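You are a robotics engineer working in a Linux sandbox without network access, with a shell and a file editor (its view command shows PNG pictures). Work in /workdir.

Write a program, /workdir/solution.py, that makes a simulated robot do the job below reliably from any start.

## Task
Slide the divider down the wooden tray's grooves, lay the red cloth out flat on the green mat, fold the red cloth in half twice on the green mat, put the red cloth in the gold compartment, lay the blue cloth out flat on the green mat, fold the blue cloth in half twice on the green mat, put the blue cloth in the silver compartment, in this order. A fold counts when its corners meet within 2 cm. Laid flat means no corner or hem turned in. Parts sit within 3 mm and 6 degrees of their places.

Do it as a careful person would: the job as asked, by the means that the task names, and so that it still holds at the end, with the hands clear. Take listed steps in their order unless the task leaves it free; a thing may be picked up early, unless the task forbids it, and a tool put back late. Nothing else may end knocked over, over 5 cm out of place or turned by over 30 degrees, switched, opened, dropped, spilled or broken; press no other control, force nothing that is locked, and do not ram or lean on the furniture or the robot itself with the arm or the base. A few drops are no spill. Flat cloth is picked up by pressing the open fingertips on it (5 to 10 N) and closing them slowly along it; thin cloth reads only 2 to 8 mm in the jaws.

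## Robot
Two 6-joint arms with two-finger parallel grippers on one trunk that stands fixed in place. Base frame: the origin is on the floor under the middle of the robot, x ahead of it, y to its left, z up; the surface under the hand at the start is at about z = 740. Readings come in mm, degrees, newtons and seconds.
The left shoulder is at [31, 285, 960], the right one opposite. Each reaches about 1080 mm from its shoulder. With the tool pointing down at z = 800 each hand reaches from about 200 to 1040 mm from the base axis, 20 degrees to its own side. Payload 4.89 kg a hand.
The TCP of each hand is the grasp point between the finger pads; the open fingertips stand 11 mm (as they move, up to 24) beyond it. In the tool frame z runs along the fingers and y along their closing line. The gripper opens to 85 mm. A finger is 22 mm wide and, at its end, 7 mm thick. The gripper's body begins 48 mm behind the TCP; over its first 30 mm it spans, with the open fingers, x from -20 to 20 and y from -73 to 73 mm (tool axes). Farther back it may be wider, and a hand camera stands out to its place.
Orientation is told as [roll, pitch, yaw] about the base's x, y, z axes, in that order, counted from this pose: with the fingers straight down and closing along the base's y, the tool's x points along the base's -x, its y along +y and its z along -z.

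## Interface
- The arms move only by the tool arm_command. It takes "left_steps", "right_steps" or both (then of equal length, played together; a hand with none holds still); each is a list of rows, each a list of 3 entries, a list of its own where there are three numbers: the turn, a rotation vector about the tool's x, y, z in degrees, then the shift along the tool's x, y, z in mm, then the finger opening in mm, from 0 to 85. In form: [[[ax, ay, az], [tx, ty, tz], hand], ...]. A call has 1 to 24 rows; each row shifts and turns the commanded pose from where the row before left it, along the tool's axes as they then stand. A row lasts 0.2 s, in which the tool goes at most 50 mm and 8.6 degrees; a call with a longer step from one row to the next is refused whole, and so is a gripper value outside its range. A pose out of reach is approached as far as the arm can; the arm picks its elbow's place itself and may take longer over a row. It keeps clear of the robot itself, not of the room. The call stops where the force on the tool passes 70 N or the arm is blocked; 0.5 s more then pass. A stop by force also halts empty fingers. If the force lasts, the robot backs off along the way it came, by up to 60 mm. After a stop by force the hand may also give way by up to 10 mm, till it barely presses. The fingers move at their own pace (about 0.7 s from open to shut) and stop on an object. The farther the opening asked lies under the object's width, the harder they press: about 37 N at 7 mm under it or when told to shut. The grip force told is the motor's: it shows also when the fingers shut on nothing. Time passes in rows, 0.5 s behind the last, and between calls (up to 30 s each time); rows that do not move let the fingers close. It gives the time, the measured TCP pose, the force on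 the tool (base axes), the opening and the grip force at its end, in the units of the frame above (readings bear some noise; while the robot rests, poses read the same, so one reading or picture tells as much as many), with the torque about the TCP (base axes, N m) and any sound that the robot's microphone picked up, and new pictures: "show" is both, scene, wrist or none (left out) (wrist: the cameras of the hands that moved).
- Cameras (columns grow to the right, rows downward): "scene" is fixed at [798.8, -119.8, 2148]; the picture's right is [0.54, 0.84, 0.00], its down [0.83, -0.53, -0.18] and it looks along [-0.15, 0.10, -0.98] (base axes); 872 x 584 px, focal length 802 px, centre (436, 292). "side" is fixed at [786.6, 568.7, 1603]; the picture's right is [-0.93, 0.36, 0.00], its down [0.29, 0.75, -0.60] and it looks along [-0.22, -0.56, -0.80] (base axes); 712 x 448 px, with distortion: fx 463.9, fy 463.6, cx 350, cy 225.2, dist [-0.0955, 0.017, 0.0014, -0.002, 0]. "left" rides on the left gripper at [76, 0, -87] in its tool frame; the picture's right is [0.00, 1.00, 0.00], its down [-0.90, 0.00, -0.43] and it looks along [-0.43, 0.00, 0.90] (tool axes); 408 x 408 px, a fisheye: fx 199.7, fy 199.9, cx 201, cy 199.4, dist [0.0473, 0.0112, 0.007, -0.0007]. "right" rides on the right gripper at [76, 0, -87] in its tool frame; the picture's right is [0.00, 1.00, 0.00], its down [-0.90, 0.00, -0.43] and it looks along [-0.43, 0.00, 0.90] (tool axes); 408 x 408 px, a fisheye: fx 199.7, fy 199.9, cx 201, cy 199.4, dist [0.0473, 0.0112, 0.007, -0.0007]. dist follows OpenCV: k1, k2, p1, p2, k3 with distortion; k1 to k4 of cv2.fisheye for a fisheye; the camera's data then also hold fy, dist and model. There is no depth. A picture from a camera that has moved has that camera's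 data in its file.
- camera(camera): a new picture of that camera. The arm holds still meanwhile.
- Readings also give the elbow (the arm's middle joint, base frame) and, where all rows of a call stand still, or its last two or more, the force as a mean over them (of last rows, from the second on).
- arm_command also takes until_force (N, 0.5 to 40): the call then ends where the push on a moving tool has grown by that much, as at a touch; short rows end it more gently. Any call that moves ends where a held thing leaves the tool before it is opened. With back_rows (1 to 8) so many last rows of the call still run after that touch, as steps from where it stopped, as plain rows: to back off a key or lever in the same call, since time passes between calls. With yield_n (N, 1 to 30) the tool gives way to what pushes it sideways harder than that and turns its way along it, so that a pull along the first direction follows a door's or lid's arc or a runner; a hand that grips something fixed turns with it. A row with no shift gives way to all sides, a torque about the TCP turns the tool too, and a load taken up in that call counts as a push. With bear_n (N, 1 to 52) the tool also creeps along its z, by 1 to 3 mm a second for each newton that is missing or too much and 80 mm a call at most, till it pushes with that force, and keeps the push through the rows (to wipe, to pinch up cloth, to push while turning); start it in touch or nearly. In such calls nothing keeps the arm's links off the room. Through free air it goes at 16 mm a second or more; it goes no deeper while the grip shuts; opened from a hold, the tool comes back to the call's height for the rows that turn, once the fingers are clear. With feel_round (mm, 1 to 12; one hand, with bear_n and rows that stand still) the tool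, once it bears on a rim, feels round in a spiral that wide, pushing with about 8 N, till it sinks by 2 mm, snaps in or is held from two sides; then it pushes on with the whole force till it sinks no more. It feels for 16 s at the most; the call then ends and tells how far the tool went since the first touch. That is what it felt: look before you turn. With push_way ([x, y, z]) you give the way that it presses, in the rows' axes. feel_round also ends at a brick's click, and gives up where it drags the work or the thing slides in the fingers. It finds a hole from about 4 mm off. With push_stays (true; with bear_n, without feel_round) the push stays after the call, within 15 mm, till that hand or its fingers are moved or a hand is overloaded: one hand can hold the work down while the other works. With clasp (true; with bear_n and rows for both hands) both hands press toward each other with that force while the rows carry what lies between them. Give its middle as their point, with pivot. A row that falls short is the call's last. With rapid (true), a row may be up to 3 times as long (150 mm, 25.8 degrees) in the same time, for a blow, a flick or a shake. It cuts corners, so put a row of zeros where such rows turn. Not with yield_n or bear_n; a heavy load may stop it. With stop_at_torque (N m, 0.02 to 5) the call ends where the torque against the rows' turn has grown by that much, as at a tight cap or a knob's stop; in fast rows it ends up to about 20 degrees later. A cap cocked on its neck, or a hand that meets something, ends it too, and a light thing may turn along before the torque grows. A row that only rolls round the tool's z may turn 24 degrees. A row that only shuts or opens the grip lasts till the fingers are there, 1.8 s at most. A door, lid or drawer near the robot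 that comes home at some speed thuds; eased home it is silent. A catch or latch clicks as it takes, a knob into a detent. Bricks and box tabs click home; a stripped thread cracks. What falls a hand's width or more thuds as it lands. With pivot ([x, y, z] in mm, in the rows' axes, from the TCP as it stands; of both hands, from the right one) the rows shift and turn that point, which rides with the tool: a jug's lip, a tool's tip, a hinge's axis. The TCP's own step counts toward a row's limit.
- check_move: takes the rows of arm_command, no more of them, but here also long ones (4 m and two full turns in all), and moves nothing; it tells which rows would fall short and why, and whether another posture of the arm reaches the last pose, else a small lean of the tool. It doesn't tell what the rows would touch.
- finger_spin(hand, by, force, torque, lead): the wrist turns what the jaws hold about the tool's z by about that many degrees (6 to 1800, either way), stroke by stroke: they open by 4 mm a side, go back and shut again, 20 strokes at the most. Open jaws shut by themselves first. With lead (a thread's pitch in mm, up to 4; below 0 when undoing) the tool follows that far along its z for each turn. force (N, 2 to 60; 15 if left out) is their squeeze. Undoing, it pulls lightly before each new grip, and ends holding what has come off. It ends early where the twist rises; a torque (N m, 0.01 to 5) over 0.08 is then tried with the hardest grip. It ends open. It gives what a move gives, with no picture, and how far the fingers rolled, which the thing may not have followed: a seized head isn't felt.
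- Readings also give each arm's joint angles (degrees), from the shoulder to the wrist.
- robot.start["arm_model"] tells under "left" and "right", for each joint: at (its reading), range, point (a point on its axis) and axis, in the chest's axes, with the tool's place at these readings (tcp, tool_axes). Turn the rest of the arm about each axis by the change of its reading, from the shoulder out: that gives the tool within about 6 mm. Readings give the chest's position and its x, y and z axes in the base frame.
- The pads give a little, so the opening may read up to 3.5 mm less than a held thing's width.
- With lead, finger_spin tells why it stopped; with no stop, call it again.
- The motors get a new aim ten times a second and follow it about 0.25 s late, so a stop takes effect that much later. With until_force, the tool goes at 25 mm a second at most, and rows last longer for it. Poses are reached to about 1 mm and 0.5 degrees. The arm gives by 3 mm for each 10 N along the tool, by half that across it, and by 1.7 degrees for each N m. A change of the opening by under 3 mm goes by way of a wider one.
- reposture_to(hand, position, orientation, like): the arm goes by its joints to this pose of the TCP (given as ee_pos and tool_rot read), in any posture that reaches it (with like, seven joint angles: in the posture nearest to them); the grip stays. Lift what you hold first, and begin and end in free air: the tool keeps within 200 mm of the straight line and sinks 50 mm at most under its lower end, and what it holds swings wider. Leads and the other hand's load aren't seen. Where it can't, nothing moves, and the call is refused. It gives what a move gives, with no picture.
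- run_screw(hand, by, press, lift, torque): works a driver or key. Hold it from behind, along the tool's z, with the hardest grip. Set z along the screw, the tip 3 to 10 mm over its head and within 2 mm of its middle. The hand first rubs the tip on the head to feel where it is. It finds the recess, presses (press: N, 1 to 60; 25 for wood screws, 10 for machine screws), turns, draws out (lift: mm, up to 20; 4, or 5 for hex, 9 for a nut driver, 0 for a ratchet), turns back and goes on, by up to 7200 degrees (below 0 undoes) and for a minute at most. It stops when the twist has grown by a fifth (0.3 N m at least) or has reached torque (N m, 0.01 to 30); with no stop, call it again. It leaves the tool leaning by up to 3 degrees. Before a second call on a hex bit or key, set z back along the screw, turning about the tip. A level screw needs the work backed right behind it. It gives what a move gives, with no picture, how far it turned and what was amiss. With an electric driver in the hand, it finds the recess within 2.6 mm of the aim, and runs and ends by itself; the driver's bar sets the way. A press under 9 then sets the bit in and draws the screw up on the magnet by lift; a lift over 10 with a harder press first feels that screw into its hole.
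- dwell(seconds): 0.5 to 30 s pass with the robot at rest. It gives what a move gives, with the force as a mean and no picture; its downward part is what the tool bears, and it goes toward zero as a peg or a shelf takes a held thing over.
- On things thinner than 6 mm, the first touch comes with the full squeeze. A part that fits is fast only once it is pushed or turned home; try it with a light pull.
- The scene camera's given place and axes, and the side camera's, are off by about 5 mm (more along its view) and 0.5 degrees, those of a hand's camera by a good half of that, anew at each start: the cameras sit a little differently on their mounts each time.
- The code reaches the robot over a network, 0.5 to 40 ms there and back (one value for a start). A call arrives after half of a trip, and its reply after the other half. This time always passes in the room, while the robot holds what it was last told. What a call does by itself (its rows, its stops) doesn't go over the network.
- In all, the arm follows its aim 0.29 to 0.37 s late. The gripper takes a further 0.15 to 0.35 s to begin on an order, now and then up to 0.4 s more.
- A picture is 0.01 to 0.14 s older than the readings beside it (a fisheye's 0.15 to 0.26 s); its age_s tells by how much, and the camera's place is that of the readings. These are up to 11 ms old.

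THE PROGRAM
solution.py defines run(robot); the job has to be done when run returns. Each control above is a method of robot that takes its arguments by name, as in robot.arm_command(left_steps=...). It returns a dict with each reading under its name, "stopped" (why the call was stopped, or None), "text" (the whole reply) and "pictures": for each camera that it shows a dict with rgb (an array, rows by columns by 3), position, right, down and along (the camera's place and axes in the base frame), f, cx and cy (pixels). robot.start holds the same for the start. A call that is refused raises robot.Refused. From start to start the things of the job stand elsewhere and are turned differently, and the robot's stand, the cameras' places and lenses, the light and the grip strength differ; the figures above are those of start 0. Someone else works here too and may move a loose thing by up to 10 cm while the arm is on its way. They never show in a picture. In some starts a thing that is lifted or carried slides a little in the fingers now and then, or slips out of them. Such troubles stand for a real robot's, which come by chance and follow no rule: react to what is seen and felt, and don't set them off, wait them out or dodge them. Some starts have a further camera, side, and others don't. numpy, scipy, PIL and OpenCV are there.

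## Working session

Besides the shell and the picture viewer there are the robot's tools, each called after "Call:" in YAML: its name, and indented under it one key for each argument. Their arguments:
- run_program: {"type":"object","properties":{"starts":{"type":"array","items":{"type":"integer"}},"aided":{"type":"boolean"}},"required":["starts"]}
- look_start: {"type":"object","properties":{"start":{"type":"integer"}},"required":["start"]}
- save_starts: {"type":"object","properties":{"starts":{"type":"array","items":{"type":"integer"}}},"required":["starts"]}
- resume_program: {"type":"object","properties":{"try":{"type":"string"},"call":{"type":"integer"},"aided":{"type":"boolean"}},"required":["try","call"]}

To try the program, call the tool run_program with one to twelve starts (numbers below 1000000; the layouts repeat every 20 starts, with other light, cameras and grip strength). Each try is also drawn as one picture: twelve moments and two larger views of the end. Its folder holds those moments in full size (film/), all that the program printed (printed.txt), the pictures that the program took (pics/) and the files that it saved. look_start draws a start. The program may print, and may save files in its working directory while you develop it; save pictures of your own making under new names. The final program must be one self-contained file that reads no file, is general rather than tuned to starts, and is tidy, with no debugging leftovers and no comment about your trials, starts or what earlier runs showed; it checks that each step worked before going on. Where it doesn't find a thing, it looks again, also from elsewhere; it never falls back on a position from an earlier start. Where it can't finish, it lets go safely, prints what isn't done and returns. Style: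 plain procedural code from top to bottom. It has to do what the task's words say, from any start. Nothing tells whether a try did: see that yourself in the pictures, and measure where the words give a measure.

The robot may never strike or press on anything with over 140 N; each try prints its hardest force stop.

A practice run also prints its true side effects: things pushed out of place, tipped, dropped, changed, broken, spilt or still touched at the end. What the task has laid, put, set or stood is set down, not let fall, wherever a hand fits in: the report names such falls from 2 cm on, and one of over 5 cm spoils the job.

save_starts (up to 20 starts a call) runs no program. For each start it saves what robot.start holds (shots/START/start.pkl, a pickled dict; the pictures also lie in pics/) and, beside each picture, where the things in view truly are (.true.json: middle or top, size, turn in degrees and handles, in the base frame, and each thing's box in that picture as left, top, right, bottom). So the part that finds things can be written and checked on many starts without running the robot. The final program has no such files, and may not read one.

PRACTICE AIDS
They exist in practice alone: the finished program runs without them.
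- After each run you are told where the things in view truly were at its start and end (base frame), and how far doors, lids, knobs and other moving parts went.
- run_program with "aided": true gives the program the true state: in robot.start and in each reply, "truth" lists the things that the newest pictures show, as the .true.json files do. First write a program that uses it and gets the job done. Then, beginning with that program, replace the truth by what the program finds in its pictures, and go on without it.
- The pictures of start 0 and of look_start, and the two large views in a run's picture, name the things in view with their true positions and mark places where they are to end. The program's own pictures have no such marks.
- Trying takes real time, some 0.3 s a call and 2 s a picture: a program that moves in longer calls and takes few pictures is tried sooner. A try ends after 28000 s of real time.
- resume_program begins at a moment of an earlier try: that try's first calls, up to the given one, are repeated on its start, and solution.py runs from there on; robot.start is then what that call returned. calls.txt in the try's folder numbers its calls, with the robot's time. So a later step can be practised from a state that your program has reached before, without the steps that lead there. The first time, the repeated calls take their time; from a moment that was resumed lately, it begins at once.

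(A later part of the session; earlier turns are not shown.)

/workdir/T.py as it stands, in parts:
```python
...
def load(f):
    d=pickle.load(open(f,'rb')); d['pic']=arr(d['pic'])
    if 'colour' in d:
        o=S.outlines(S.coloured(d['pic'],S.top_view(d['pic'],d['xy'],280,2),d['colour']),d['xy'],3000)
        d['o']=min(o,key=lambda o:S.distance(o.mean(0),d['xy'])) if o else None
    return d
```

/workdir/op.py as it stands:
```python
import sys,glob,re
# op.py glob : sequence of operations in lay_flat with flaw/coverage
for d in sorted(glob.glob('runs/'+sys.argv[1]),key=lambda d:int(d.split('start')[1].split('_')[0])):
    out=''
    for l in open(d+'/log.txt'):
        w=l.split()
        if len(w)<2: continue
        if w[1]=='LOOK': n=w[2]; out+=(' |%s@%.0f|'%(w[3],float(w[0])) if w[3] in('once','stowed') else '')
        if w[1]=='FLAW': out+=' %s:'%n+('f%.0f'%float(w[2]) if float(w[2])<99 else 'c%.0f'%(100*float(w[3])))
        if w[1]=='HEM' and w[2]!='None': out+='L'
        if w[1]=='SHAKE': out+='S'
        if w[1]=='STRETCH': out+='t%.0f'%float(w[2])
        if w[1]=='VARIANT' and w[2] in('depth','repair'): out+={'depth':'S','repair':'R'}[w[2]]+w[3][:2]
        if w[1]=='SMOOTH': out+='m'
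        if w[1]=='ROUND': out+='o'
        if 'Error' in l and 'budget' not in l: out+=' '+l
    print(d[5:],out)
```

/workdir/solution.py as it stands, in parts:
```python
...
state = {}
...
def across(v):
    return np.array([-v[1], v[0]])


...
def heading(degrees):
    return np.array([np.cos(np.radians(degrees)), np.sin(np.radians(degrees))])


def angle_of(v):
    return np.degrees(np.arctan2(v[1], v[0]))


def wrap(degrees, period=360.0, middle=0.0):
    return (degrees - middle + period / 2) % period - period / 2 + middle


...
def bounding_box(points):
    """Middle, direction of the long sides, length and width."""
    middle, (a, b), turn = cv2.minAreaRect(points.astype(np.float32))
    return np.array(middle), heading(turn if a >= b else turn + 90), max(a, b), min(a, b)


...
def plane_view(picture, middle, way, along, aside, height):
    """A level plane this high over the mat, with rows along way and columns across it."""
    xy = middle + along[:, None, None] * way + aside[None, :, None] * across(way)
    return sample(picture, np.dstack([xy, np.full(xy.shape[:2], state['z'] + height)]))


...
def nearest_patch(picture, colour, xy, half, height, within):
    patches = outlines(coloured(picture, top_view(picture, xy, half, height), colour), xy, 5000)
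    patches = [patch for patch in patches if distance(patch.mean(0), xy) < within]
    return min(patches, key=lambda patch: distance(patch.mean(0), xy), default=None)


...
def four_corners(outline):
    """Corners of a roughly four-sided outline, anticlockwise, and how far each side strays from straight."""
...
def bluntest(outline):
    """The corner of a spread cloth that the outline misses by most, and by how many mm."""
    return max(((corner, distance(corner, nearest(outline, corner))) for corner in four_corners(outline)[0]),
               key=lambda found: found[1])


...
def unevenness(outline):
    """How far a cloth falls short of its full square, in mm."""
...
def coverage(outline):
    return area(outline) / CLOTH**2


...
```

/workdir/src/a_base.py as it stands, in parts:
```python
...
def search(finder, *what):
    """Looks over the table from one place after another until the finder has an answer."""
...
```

View /workdir/pics/a.png

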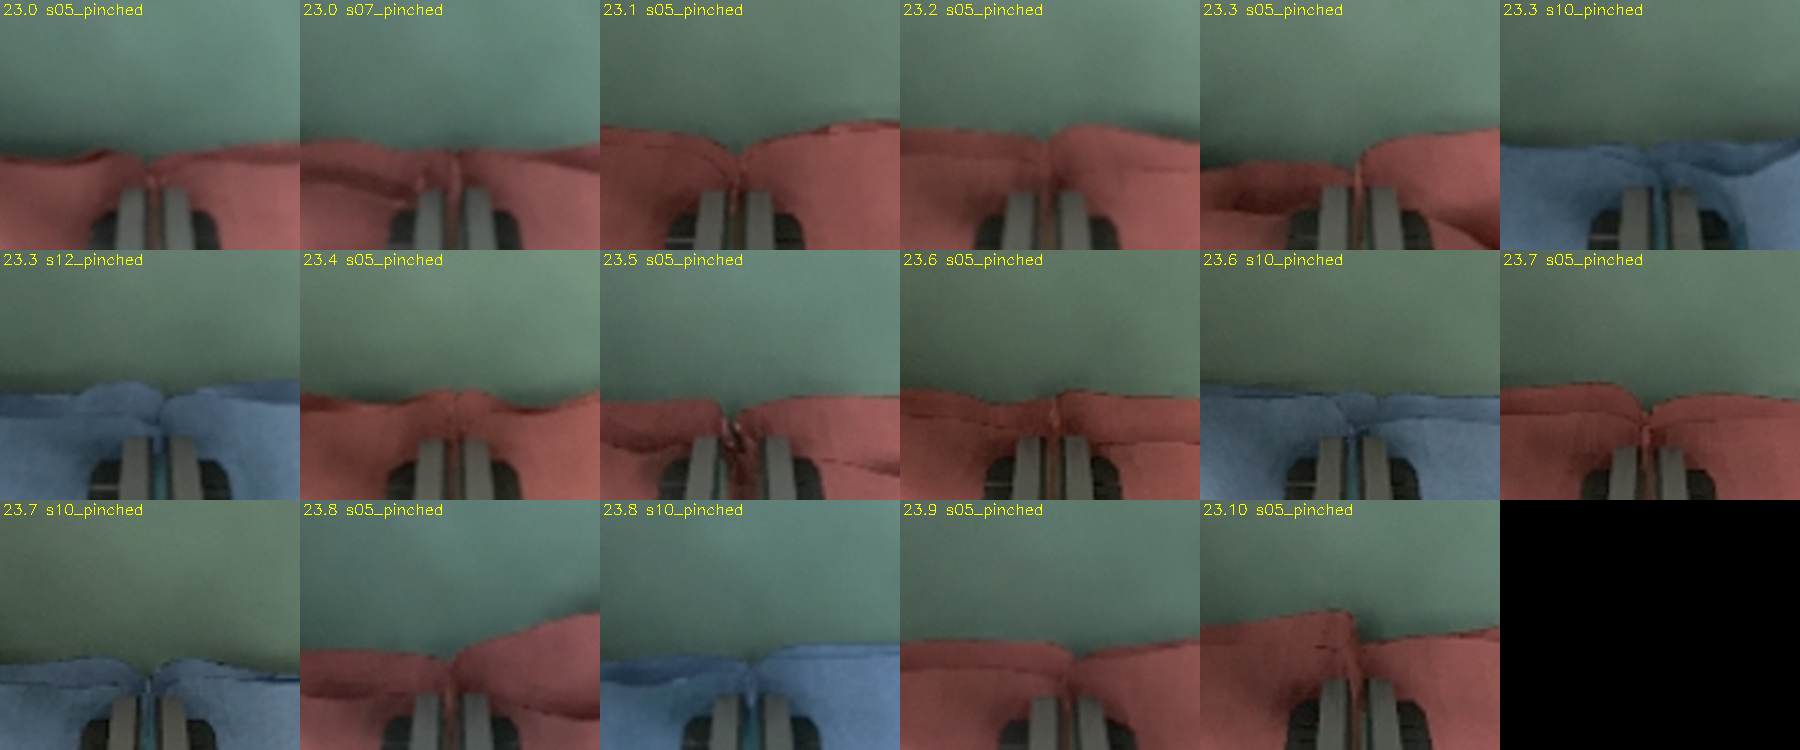

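```bash
cd /workdir; python3 op.py '023_*'; python3 tr.py 225 8 023_start2:11-34 023_start10:16-39
```

```text
023_start0  2:c20S 3:c42L 4:c86m 5:f8t7 6:f8t5 7:f6 |once@159|S 11:c30S 12:c30S 13:c30S 14:c37L 15:c44L 16:c44L 17:c65Lo 18:c66L 19:c88m 20:f15t7 21:f14t4 22:f14L 23:f24m 24:f14t5 25:f13Lo 26:f14L 27:f26m 28:f13L 29:c85m 30:f12L 31:f43m 32:f3 |once@716| |stowed@779|
023_start1  2:c20S 3:c41L 4:c64L 5:f10m 6:f4 |once@177|S 10:c41L 11:c86m 12:f37t25 13:f35t9 14:f37L 15:c88m 16:f31t10 17:f28Lo 18:f44L 19:c87m 20:f27t8 21:f26Lo 22:f26t13 23:f28t6 24:f30L 25:f40t19 26:f29t6 27:f29L 28:c84m 29:f27t4 30:f29t6 31:f27L 32:f50t19 33:f32Lo 34:f34t27 35:f30L
023_start2  2:c20S 3:c39L 4:c51L 5:c87m 6:f7 |once@178| |stowed@245| 12:c23S 13:c50L 14:c55L 15:c33S 16:c34S 17:c35S 18:c32L 19:c50L 20:c66L 21:c88m 22:f17Lo 23:f18t12 24:f18L 25:f22m 26:f17Lo 27:f18t11 28:f17L
023_start3  2:c20S 3:c62L 4:f28m 5:f8 |once@130| |stowed@210| 11:c24S 12:c32S 13:c32L 14:c67L 15:f50m 16:f48t32 17:f44t6 18:f47Lo 19:f44t5 20:f46L 21:c84m 22:f49t28 23:f45L 24:f10m 25:f8t5 26:f6 |once@547|S 30:c43L 31:c60L 32:f18m 33:f11Lo 34:f9t6 35:f9 |once@730|S
023_start4  2:c20S 3:c38S 4:c38L 5:c69m 6:c76t35 7:c79t35 8:c80t42 9:c83t30 10:f18t18 11:f17t15 12:f15t6 13:f15t6 14:f14L 15:c84m 16:f16t16 17:f14Lo 18:f19t7 19:f11L 20:f24m 21:f7t5 22:f6 |once@431|S 26:c23S 27:c44L 28:c52L 29:c73m 30:c82t35 31:f20t16 32:f21t8 33:f19t5 34:f18t6 35:f19Lo 36:c84t42 37:f21t5 38:f19L
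023_start5  2:c19S 3:c50L 4:f21m 5:f7 |once@144|S 9:c41L 10:c70m 11:c71t32 12:c74t37 13:f28t15 14:f31t17 15:f23t6 16:f26L 17:f22m 18:f25t6 19:f24t6 20:f26t8 21:f27t5 22:f26L 23:c87m 24:f29Lo 25:f29t10 26:f28L 27:f16m 28:f13t13 29:f21t5 30:f21L 31:c84m 32:f17t6 33:f16L 34:f23m 35:f16t7 36:f16L
023_start6  2:c20S 3:c59L 4:c77m 5:c84t66 6:c84t19 7:c82t5 8:c83t5 9:c84Lo 10:c83t14 11:c85L 12:f8m 13:f7 |once@263| |stowed@338| 19:c24S 20:c57L 21:c68L 22:c86m 23:f23t17 24:f20t7 25:f22Lo 26:f22t8 27:f25L 28:c87m 29:f8t8 30:f8t5 31:f4 |once@635|S 35:c37L
023_start7  2:c20S 3:c52L 4:c67L 5:c87m 6:f8 |once@166| |stowed@233| 12:c24S 13:c52L 14:c53L 15:f15m 16:f11Lo 17:f11t8 18:f11L 19:f10m 20:f10L 21:f27m 22:f10t6 23:f11 |once@506| |stowed@566|
023_start8  2:c20S 3:c58L 4:c79m 5:c85t64 6:c85t21 7:c84Lo 8:c83t9 9:c85L 10:f17m 11:f6 |once@231| |stowed@294| 17:c24S 18:c58Lo 19:c53L 20:c74m 21:c80t46 22:c81t33 23:c79t38 24:c87L 25:f22m 26:f8t6 27:f6 |once@535| |stowed@614|
023_start9  2:c19S 3:c40L 4:c58Lo 5:c59L 6:c85m 7:f12L 8:f42m 9:f9t7 10:f6 |once@258|S 14:c33L 15:c58L 16:c50S 17:c32S 18:c39S 19:c47L 20:c64L 21:c79m 22:f11t8 23:f11t8 24:f10t6 25:f11Lo 26:f15t15 27:f11L 28:f12m 29:f13Lo 30:f12t5
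023_start10  2:c19S 3:c66Lo 4:c68L 5:f34m 6:f15t15 7:f8t6 8:f8 |once@175| 10:f24m 11:f7 |once@252| |stowed@321| 17:c24S 18:c42L 19:c40L 20:c65L 21:c78m 22:c84t33 23:f30t13 24:f30t6 25:f32L 26:f13m 27:f12Lo 28:f14t7 29:f15L 30:f21m 31:f13L 32:c86m 33:f15L
023_start11  2:c20S 3:c54L 4:c62L 5:f17m 6:f15t10 7:f17t8 8:f15t5 9:f15Lo 10:f27t27 11:f13L 12:c84m 13:f13t13 14:f10t5 15:f9 |once@311| 17:f25m 18:f14t14 19:f10t5 20:f10t6 21:f11L 22:c88m 23:f18t18 24:f11L 25:f33m 26:f17t17 27:f13t7 28:f14Lo 29:f22L 30:c86m 31:f18t14 32:f15L 33:c87m 34:f17t17 35:f14t4 36:f14Lo
```

View /workdir/pics/a.png

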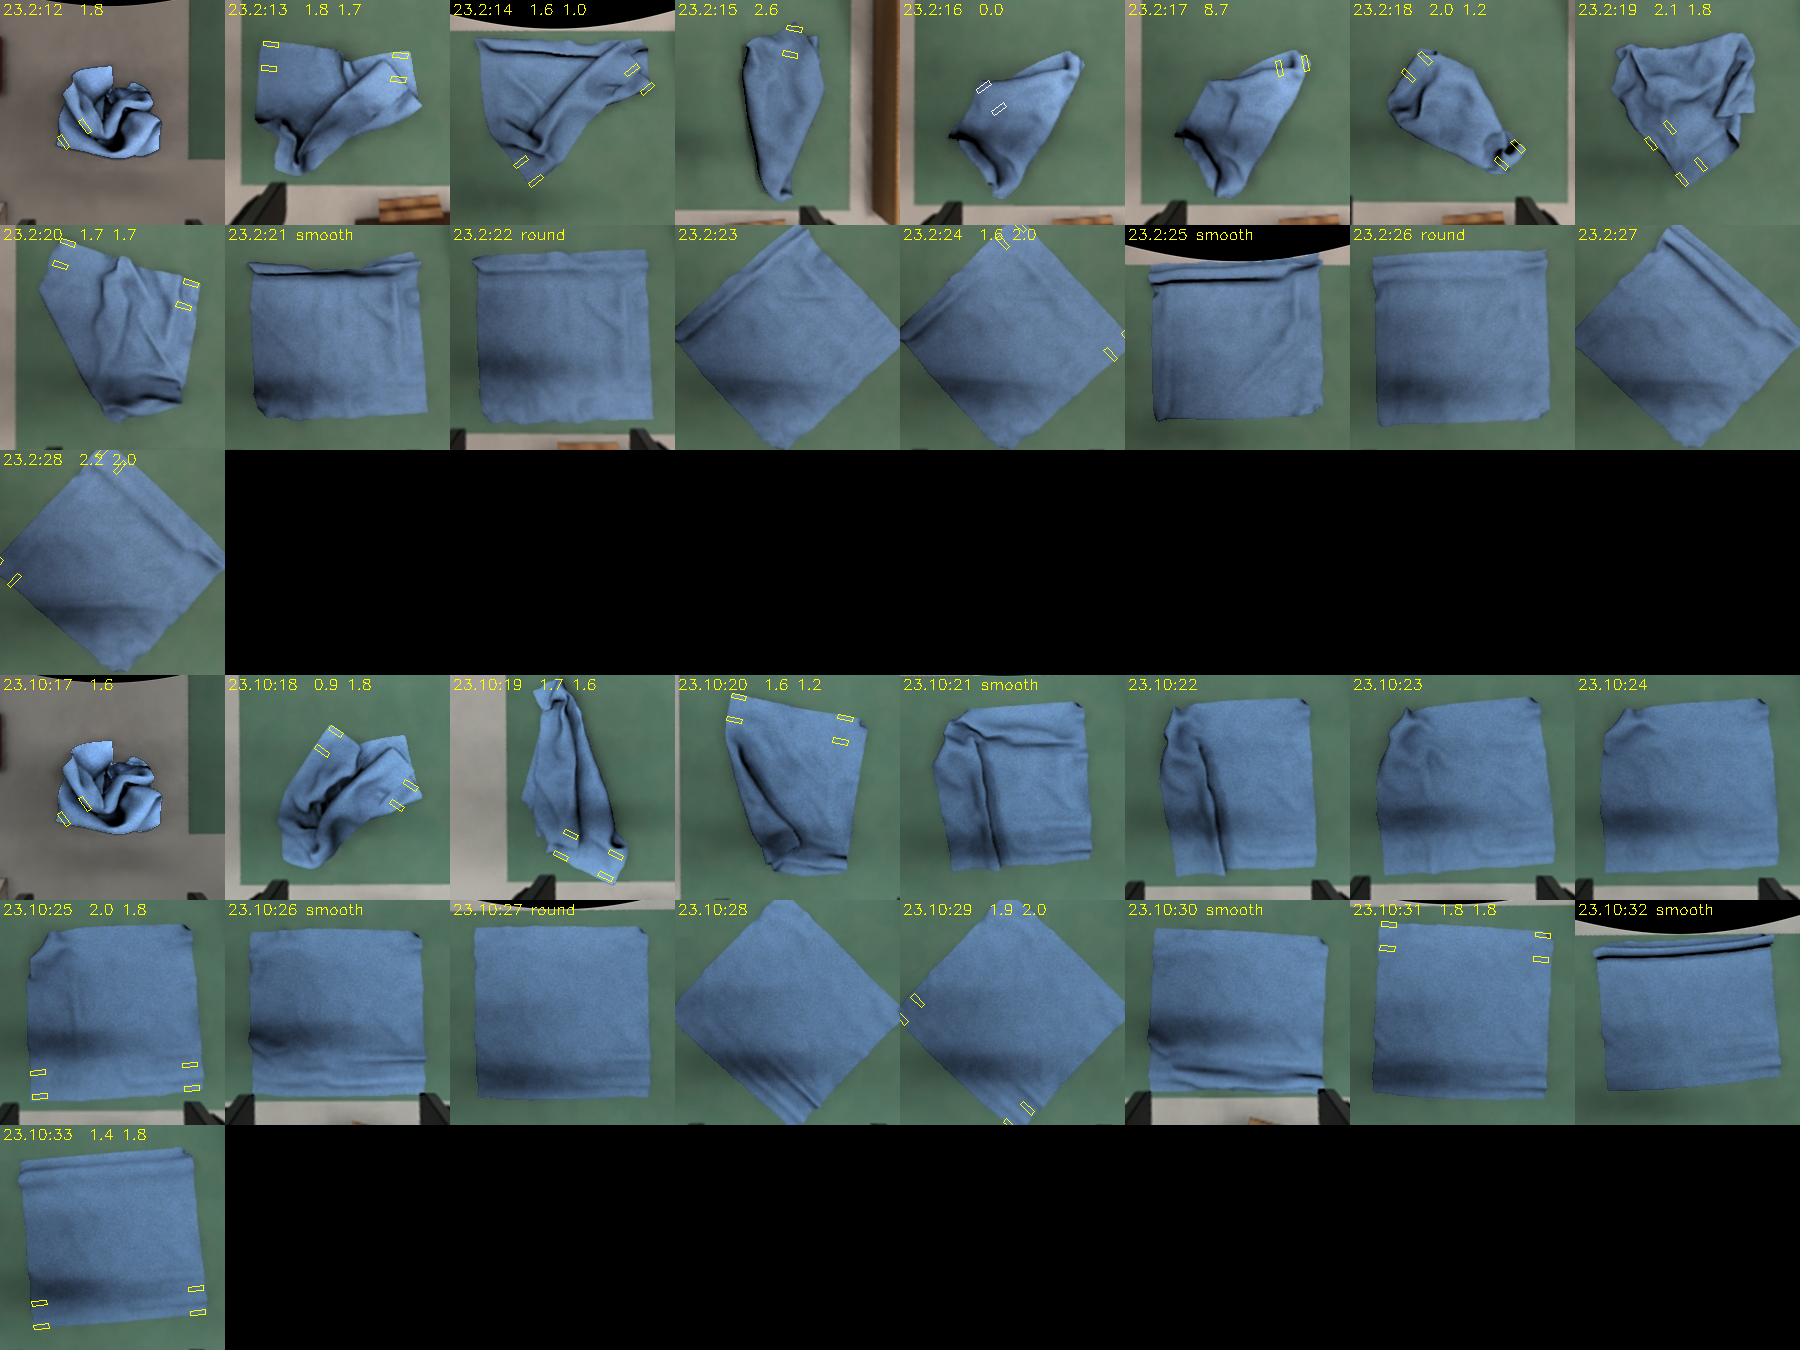

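```bash
cd /workdir; for f in src/b_cloth_021.py src/b_cloth_020.py; do python3 - $f <<'E'
import sys,re
s=open(sys.argv[1]).read()
for name in ('open_flap','stroke','flatten_corner','tease'):
    m=re.search(r'def %s\w*\(.*?(?=\n\n\n)'%name,s,re.S)
    if m: print(sys.argv[1]); print(m.group(0))
E
done; ls runs/02[01]_*/q*.pkl | sed 's/.*q[0-9]*_//' | sort | uniq -c; cat qv.py
```

```text
src/b_cloth_021.py
def open_flap(outline, corner):
    """Undoes a corner that is creased in: lifts it, brushes it back over the mat and irons it outward."""
    k = np.argmin(np.linalg.norm(outline - corner, axis=1))
    spot, inward = outline[k], across(fit_line(outline[np.arange(k - 8, k + 9) % len(outline)])[1])
    hand, flap = hand_for(spot), min(distance(spot, corner), 30)
    how = variant('repair', 'edge', 'deep')
    depth, opening = (2, 30) if how == 'edge' else (flap + 8, 26)
    log('FLICK', spot, inward, flap)  #dbg
    axes = down(wrap(angle_of(inward) + 90, 180, -30 * SIDE[hand]))
    move({other(hand): [parked(other(hand))]})
    if pinch({hand: (spot + inward * (depth + opening / 2), axes)}, opening, pinned=inward):
        xy, leaning = tip_of(hand), tilted(across(inward), 42) @ axes
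        save(snap(hand), 'flap')  #dbg
        move({hand: [tip_pose(xy + inward * 10, 50, axes)]}, step=20, rest=1)
        save(snap(hand), 'flap')  #dbg
        move({hand: [tip_pose(xy - inward * 30, 30, leaning)]}, step=20, rest=1)
        save(snap(hand), 'flap')  #dbg
        move({hand: [tip_pose(xy - inward * 20, 8, leaning), tip_pose(xy + inward * 5, 6, leaning)]}, step=8, rest=1)
        save(snap(hand), 'flap')  #dbg
        move({hand: [tip_pose(xy + inward * 10, 5, axes)]}, step=8)
    iron_out([hand], opening + depth + flap, -inward, 14)
src/b_cloth_020.py
def stroke(xy, way, length, opening, force=5):
    """Presses on the cloth and draws its top layer along."""
    hand = 'right'
    move({other(hand): [parked(other(hand))]})
    if touch({hand: (xy, down(wrap(angle_of(way), 180, 60)))}, opening, force):
        move({hand: [shifted(hand, way * length)]}, step=5, rest=1, bear_n=force)
        lift_off([hand])
     13 packet.pkl
     17 strip.pkl
     13 tray.pkl
import sys,pickle,cv2,numpy as np,glob,re
exec(open('solution.py').read().split('def get_ready')[0])
# qv.py size cols half tag globs : close-ups rectified
size,cols,half=int(sys.argv[1]),int(sys.argv[2]),float(sys.argv[3]); ims=[]
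for g in sys.argv[5:]:
  for r in sorted(glob.glob('runs/'+g),key=lambda d:int(d.split('start')[1].split('_')[0])):
    for f in sorted(glob.glob(r+'/q*.pkl')):
        if not re.search(sys.argv[4],f.split('/')[-1]): continue
        d=pickle.load(open(f,'rb')); pic=d['pic']; state['z']=d['z']
        s=np.linspace(-half,half,size); im=plane_view(pic,d['xy']-12,heading(0),s,s,7)
        im=np.clip(im*215/np.percentile(im[:size//2,:size//2].max(2),90),0,255)[:,:,::-1].astype(np.uint8).copy()
        cv2.putText(im,'%s.%s %s d%d l%d'%(r[6:8],r.split('start')[1],f.split('/')[-1][:8],d['direction'],d['lean']),(2,14),0,0.5,(0,255,255),1); ims.append(im)
while len(ims)%cols: ims.append(np.zeros((size,size,3),np.uint8))
cv2.imwrite('pics/a.png',np.vstack([np.hstack(ims[i:i+cols]) for i in range(0,len(ims),cols)]))
```

```bash
cd /workdir; cat > big.py <<'E'
import sys,pickle,cv2,numpy as np
exec(open('solution.py').read().split('def get_ready')[0])
# big.py size cols run:look ... : rectified looks, contrast stretched
size,cols=int(sys.argv[1]),int(sys.argv[2]); ims=[]; state['z']=741
for a in sys.argv[3:]:
    r,n=a.split(':'); r0,s=r.split('.')
    d=pickle.load(open('runs/%03d_start%s/v%02d.pkl'%(int(r0),s,int(n)),'rb')); pic=d['pic']
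    o=nearest_patch(pic,d['colour'],d['xy'],280,2,150); mid,way,l,w=bounding_box(o)
    way=heading(wrap(angle_of(way),90)); t=np.linspace(-145,145,size)
    im=plane_view(pic,mid,way,t,t,2)
    im=np.clip(im*225/np.percentile(im.max(2),95),0,255)[:,:,::-1].astype(np.uint8).copy()
    cv2.putText(im,a,(size//2-30,size//2),0,0.6,(0,255,255),1); ims.append(im)
while len(ims)%cols: ims.append(ims[0]*0)
cv2.imwrite('pics/a.png',np.vstack([np.hstack(ims[i:i+cols]) for i in range(0,len(ims),cols)]))
E
python3 big.py 450 4 23.0:28 23.1:31 23.2:26 23.4:35 23.5:35 23.9:29 23.10:31 23.11:35 23.7:23 23.3:22 23.3:35 23.11:15
```

```text
(no output)
```

View /workdir/pics/a.png

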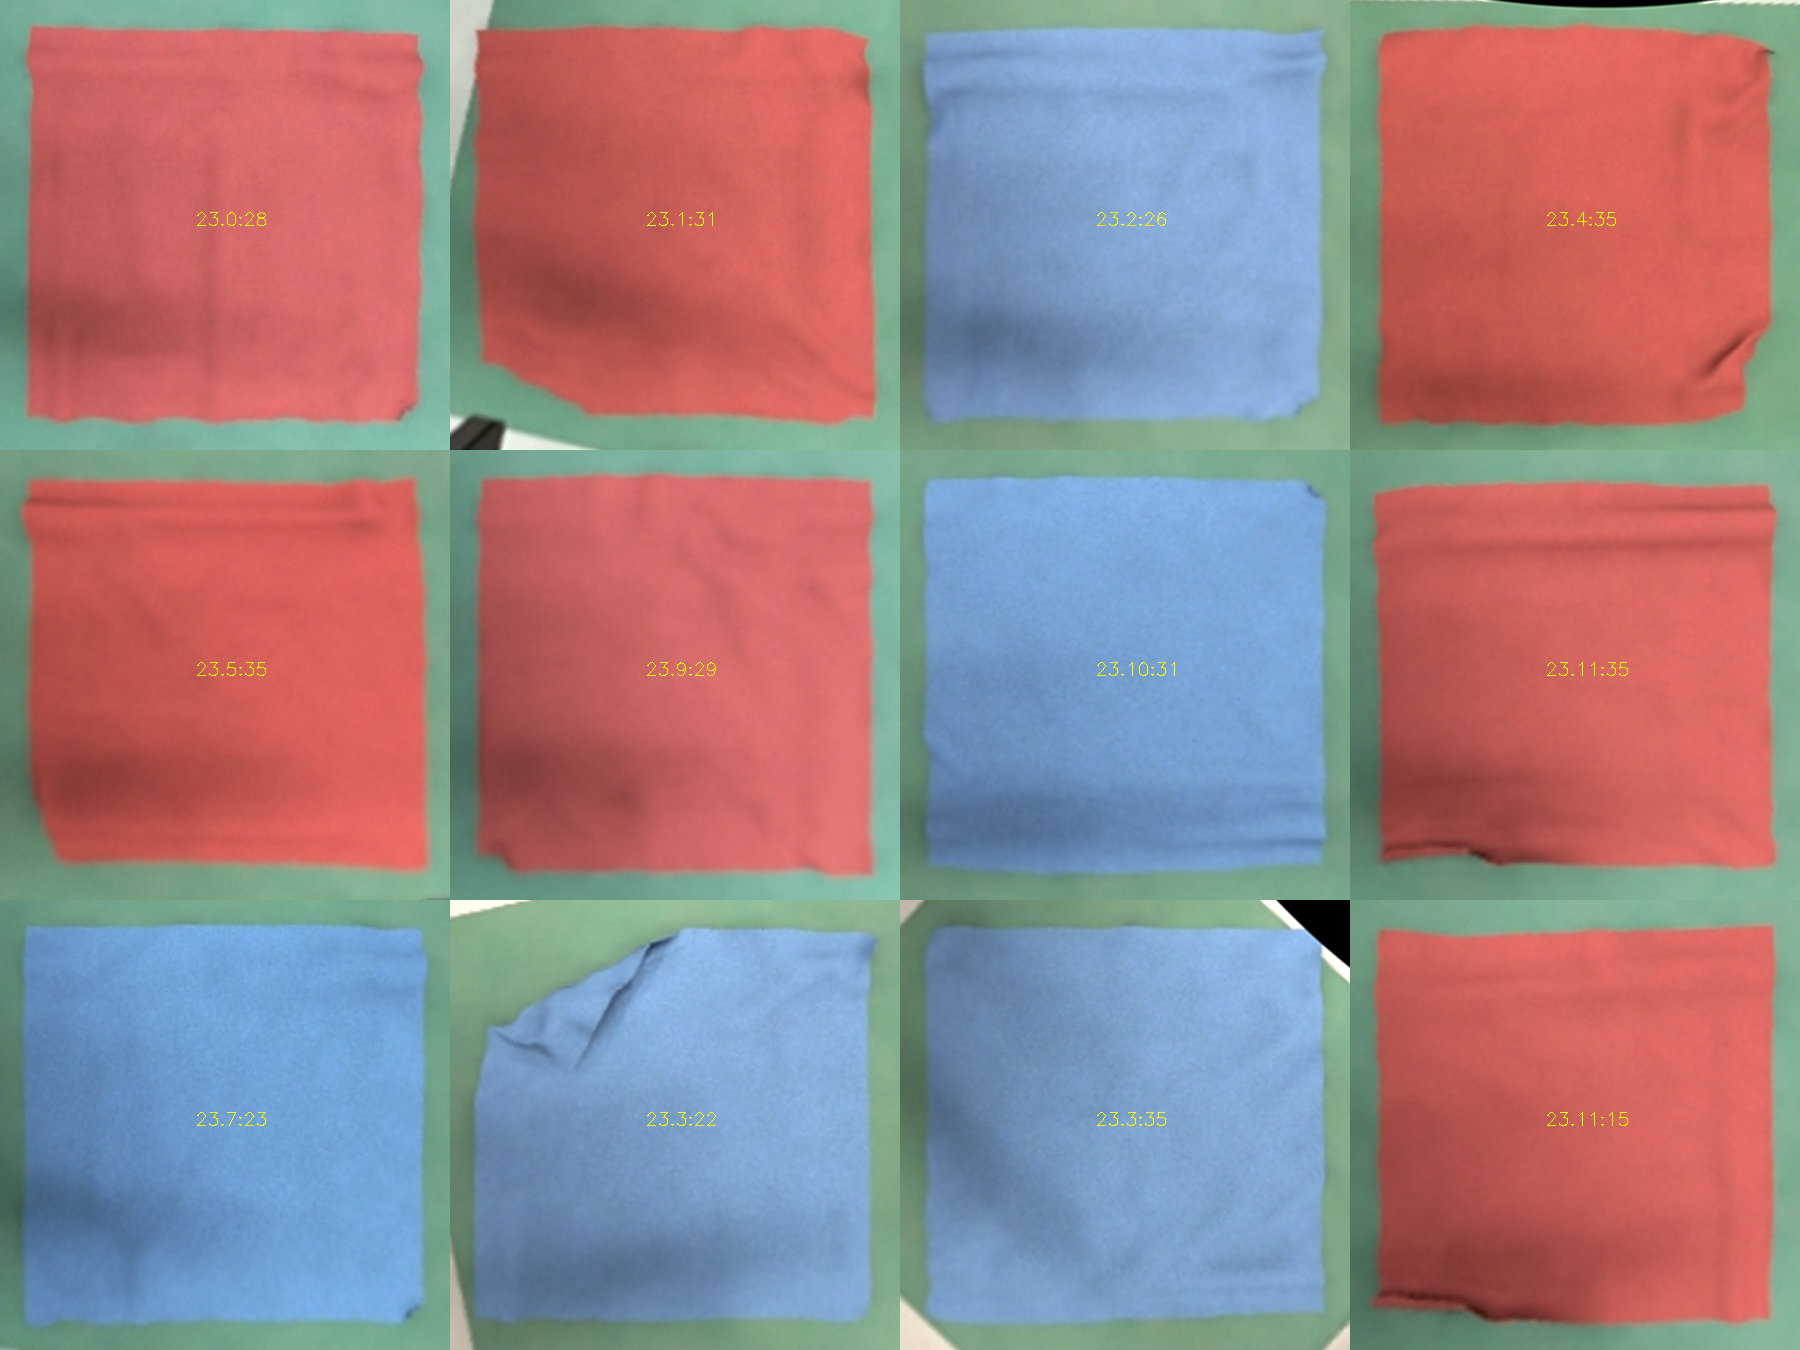

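```bash
cd /workdir; for f in src/b_cloth_016.py src/b_cloth_019.py; do python3 - $f <<'E'
import sys,re
s=open(sys.argv[1]).read()
for name in ('fold_again',):
    m=re.search(r'def %s\w*\(.*?(?=\n\n\n)'%name,s,re.S)
    if m: print(sys.argv[1]); print(m.group(0))
E
done; cat ed.py; grep -n "def feel_mat" -A22 src/c_tray.py; grep -h -B3 -A3 "STRETCH" runs/023_start0/log.txt | cut -c1-260 | sed -n 4,7p; grep -h -A6 "STRETCH" runs/023_start0/log.txt | cut -c1-260 | head -7
```

```text
src/b_cloth_016.py
def fold_again(outline):
    """Halves the strip. The left hand leans, so that its fingertips bear on the margin of the lower layer."""
    opening = variant('opening2', 34, 42)
    a, b = cross_line(outline, heading(45))
    along = unit(a - b)
    middle = (a + b) / 2 - across(along) * 2.5
    a, b = (np.mean([edge_ahead(outline, middle + across(along) * side * opening / 2, way) for side in (-1, 1)], 0)
            for way in (along, -along))
    lean = variant('lean', 20, 30)
    inset = variant('inset', 0, 3)
    spots, _ = side_by_side(a - along * (inset + HALF_FINGER * np.cos(np.radians(lean))), b + along * 13, (lean, 6))
    log('EDGE', a, along)  #dbg
    if not pinch(spots, opening):
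        return iron_out(HANDS, opening)
    film(HANDS, 'pinched')  #dbg
    fold(spots, opening, 0)
src/b_cloth_019.py
def fold_again(outline):
    """Halves the strip. The left hand leans, so that its fingertips bear on the margin of the lower layer."""
    opening = variant('opening2', 42, 42, 36)
    a, b = cross_line(outline, heading(45))
    along = unit(a - b)
    middle = (a + b) / 2
    a, b = (np.mean([edge_ahead(outline, middle + across(along) * side * opening / 2, way) for side in (-1, 1)], 0)
            for way in (along, -along))
    lean = 30
    inset = variant('inset', 0, -2)
    spots, _ = side_by_side(a - along * (inset + HALF_FINGER * np.cos(np.radians(lean))), b + along * 13, (lean, 6))
    log('EDGE', a, along)  #dbg
    if not pinch(spots, opening):
        return iron_out(HANDS, opening)
    fold(spots, opening, 0)
import re
def sub(f,a,b,n=1):
    f='/workdir/src/'+f; s=open(f).read(); assert s.count(a)>=1,(f,a); assert n==0 or s.count(a)==n,(f,a,s.count(a)); open(f,'w').write(s.replace(a,b))
def subfn(f,name,new):
    f='/workdir/src/'+f; s=open(f).read(); m=re.search(r'^def %s\(.*?(?=^def |^# -----|^[A-Z_]+ = |\Z)'%name,s,re.S|re.M); assert m,name
    open(f,'w').write(s[:m.start()]+(new.strip('\n')+'\n\n\n' if new else '')+s[m.end():])
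16:def feel_mat():
17-    """Touches the mat with the shut fingers to learn its height."""
18-    hand = 'left'
19-    move({hand: [(at(state['mat'], state['z'] + TIP + 40), None, 0)]}, rest=2)
20-    if move({hand: [shifted(hand, z=-70)]}, step=4, until_force=3):
21-        state['z'] = place_of(hand)[2] - TIP + 0.3 * state['reply'][hand + '_wrist_force'][2]
22-    log('MAT Z', state['z'])  #dbg
23-    move({hand: [shifted(hand, z=90)]})
24-
25-
26-def tray_in(picture):
27-    """Middle and long direction of the wooden frame that fits the tray best."""
28-    wood = coloured(picture, top_view(picture, AHEAD, 600, RIM / 2), 'wood').astype(np.float32)
29-    wood = cv2.resize(wood[:-1, :-1], (300, 300), interpolation=cv2.INTER_AREA)
30-    grid = np.dstack(np.meshgrid(*[np.arange(-220, 221, 4)] * 2, indexing='ij'))
31-    best, best_score = None, 0.4
32-    for turn in range(-90, 90, 3):
33-        way = heading(turn)
34-        out = np.maximum(np.abs(grid @ way) - TRAY[0] / 2, np.abs(grid @ across(way)) - TRAY[1] / 2) + WALL / 2
35-        frame, beside = np.abs(out) < 5, np.abs(np.abs(out) - 30) < 5
36-        score = cv2.filter2D(wood, -1, frame / frame.sum() - beside / beside.sum(), borderType=cv2.BORDER_CONSTANT)
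37-        if score.max() > best_score:
38-            cell = np.array(np.unravel_index(score.argmax(), score.shape))
 103.9 STRETCH 6.8 [601.2, 139.5] [592.4, -104.5]
 107.0 move 10 real 3 | l e[-1, -1, -4] p[599.5, 131.0, 806.9] r[0, 0, -45] f[0, 0, 1] o4.0 g0 | r e[0, -1, -3] p[592.9, -97.5, 807.3] r[0, 0, 45] f[0, 0, 0] o3.3 g0
 108.1 move 2 real 2 | l e[0, 1, 1] p[601.3, 132.1, 770.1] r[0, 0, -45] f[0, 0, 1] o4.4 g0 | r e[1, 0, 0] p[593.3, -96.4, 769.4] r[0, 0, 45] f[1, 0, 0] o3.3 g0
 109.2 move 2 real 3 | l e[1, 1, -2] p[601.5, 132.2, 767.3] r[0, 0, -45] f[0, 0, 0] o4.1 g0 | r e[1, 0, -3] p[593.4, -96.5, 766.9] r[0, 0, 45] f[-1, 0, 3] o3.3 g0
 103.9 STRETCH 6.8 [601.2, 139.5] [592.4, -104.5]
 107.0 move 10 real 3 | l e[-1, -1, -4] p[599.5, 131.0, 806.9] r[0, 0, -45] f[0, 0, 1] o4.0 g0 | r e[0, -1, -3] p[592.9, -97.5, 807.3] r[0, 0, 45] f[0, 0, 0] o3.3 g0
 108.1 move 2 real 2 | l e[0, 1, 1] p[601.3, 132.1, 770.1] r[0, 0, -45] f[0, 0, 1] o4.4 g0 | r e[1, 0, 0] p[593.3, -96.4, 769.4] r[0, 0, 45] f[1, 0, 0] o3.3 g0
 109.2 move 2 real 3 | l e[1, 1, -2] p[601.5, 132.2, 767.3] r[0, 0, -45] f[0, 0, 0] o4.1 g0 | r e[1, 0, -3] p[593.4, -96.5, 766.9] r[0, 0, 45] f[-1, 0, 3] o3.3 g0
 110.3 move 2 real 4 | l e[0, 0, 0] p[601.6, 132.1, 767.0] r[0, 0, -45] f[-2, 0, 5] o4.1 g0 | r e[0, 0, 0] p[593.4, -96.4, 766.9] r[0, 0, 45] f[0, 0, 4] o3.3 g0
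 111.5 move 3 real 6 | l e[0, -1, 0] p[601.5, 138.3, 767.0] r[0, 0, -45] f[0, -3, 4] o4.1 g0 | r e[0, 1, 0] p[593.0, -102.9, 766.8] r[0, 0, 45] f[0, 2, 7] o3.3 g0
 113.5 move 3 real 4 | l e[-1, 1, -3] p[600.9, 139.5, 863.9] r[0, 0, -45] f[0, -1, 0] o85.1 g0 | r e[1, 0, -1] p[593.7, -103.3, 865.6] r[0, 0, 45] f[0, 1, 0] o84.8 g0
```

```bash
cd /workdir; cat > gp.py <<'E'
import sys,pickle,cv2,numpy as np,glob,re
exec(open('solution.py').read().split('def get_ready')[0])
log=lambda *a:None
state['z']=741
for d in sorted(glob.glob('runs/'+sys.argv[1]),key=lambda d:int(d.split('start')[1])):
    out=[]
    for f in sorted(glob.glob(d+'/v*.pkl')):
        v=pickle.load(open(f,'rb'))
        if not v['tag'].startswith('it'): continue
        o=nearest_patch(v['pic'],v['colour'],v['xy'],280,2,150)
        if o is None or coverage(o)<0.9: continue
        fl=unevenness(o)
        if fl>16: continue
        mid,way,l,w=bounding_box(o)
        g=np.minimum(l/2-np.abs((o-mid)@way),w/2-np.abs((o-mid)@across(way)))
        k=g.argmax(); c=four_corners(o)[0]
        out.append('%s:f%.0f g%.1f@%.0f b%.1f'%(f[-6:-4],fl,g[k],np.linalg.norm(c-o[k],axis=1).min(),bluntest(o)[1]))
    print(d[5:],' | '.join(out))
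E
python3 gp.py '023_*'
```

```text
023_start0 05:f8 g8.7@6 b5.7 | 06:f7 g8.9@41 b5.2 | 07:f7 g5.3@6 b4.9 | 20:f14 g8.1@10 b9.7 | 21:f15 g12.1@23 b9.7 | 22:f13 g9.3@9 b9.0 | 24:f13 g8.9@10 b9.0 | 25:f13 g8.6@9 b8.9 | 26:f13 g10.1@11 b9.0 | 28:f13 g8.5@9 b8.7 | 30:f12 g8.8@8 b8.4 | 32:f4 g5.7@66 b2.8
023_start1 05:f10 g7.8@88 b3.4 | 06:f4 g7.8@10 b3.2
023_start2 06:f6 g8.0@34 b3.5
023_start3 05:f9 g7.7@55 b6.1 | 24:f11 g9.6@5 b4.4 | 25:f8 g7.0@3 b5.5 | 26:f6 g5.2@5 b4.5 | 33:f11 g8.1@8 b7.2 | 34:f9 g7.8@7 b6.3 | 35:f9 g8.2@13 b6.3
023_start4 12:f15 g13.7@72 b6.8 | 13:f15 g14.4@72 b5.6 | 14:f14 g14.6@74 b4.5 | 17:f14 g12.0@14 b6.4 | 19:f11 g11.7@11 b5.6 | 21:f7 g6.7@11 b5.0 | 22:f7 g7.9@12 b3.7
023_start5 05:f7 g7.8@5 b5.1 | 28:f13 g17.5@8 b6.1
023_start6 12:f8 g13.0@22 b5.8 | 13:f7 g7.0@22 b4.9 | 29:f8 g10.9@8 b5.9 | 30:f8 g8.4@26 b5.9 | 31:f4 g6.0@13 b2.9
023_start7 06:f8 g8.9@7 b5.4 | 15:f15 g14.2@69 b9.5 | 16:f11 g11.7@56 b7.7 | 17:f11 g12.8@8 b7.0 | 18:f11 g9.6@3 b7.6 | 19:f10 g12.1@7 b6.9 | 20:f10 g9.9@7 b7.2 | 22:f9 g10.8@6 b6.5 | 23:f10 g8.5@7 b7.2
023_start8 11:f6 g6.3@6 b2.9 | 26:f8 g8.8@27 b5.8 | 27:f6 g5.8@4 b4.3
023_start9 07:f12 g12.4@11 b8.3 | 09:f9 g8.0@7 b6.2 | 10:f6 g5.9@7 b4.0 | 22:f11 g12.6@20 b7.6 | 23:f10 g9.6@10 b7.1 | 24:f10 g11.0@8 b7.0 | 25:f11 g11.9@13 b7.6 | 26:f16 g11.4@10 b8.9 | 27:f11 g11.7@8 b7.7 | 28:f12 g12.9@12 b8.2 | 29:f13 g12.5@14 b9.0 | 30:f12 g11.9@11 b8.2
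023_start10 06:f15 g13.9@25 b5.4 | 07:f8 g11.0@24 b4.1 | 08:f8 g13.3@24 b3.2 | 11:f6 g8.5@9 b3.9 | 26:f13 g11.0@10 b8.9 | 27:f13 g9.7@8 b8.5 | 28:f14 g10.8@9 b9.5 | 29:f15 g9.2@10 b9.8 | 31:f13 g8.5@9 b8.8 | 33:f15 g10.4@10 b9.8
023_start11 06:f16 g13.0@10 b7.5 | 08:f15 g15.9@14 b10.1 | 09:f15 g14.5@14 b8.5 | 11:f14 g15.4@15 b9.4 | 13:f13 g12.3@8 b6.4 | 14:f10 g13.9@9 b6.9 | 15:f10 g10.9@10 b6.0 | 18:f14 g13.7@18 b5.7 | 19:f10 g9.7@50 b5.8 | 20:f10 g11.8@49 b5.0 | 21:f11 g9.6@49 b3.6 | 24:f12 g9.0@50 b4.0 | 27:f14 g11.1@56 b5.6 | 28:f15 g12.5@59 b5.2 | 32:f15 g10.6@53 b8.5 | 35:f14 g9.3@46 b5.5 | 36:f14 g9.7@8 b3.8
```

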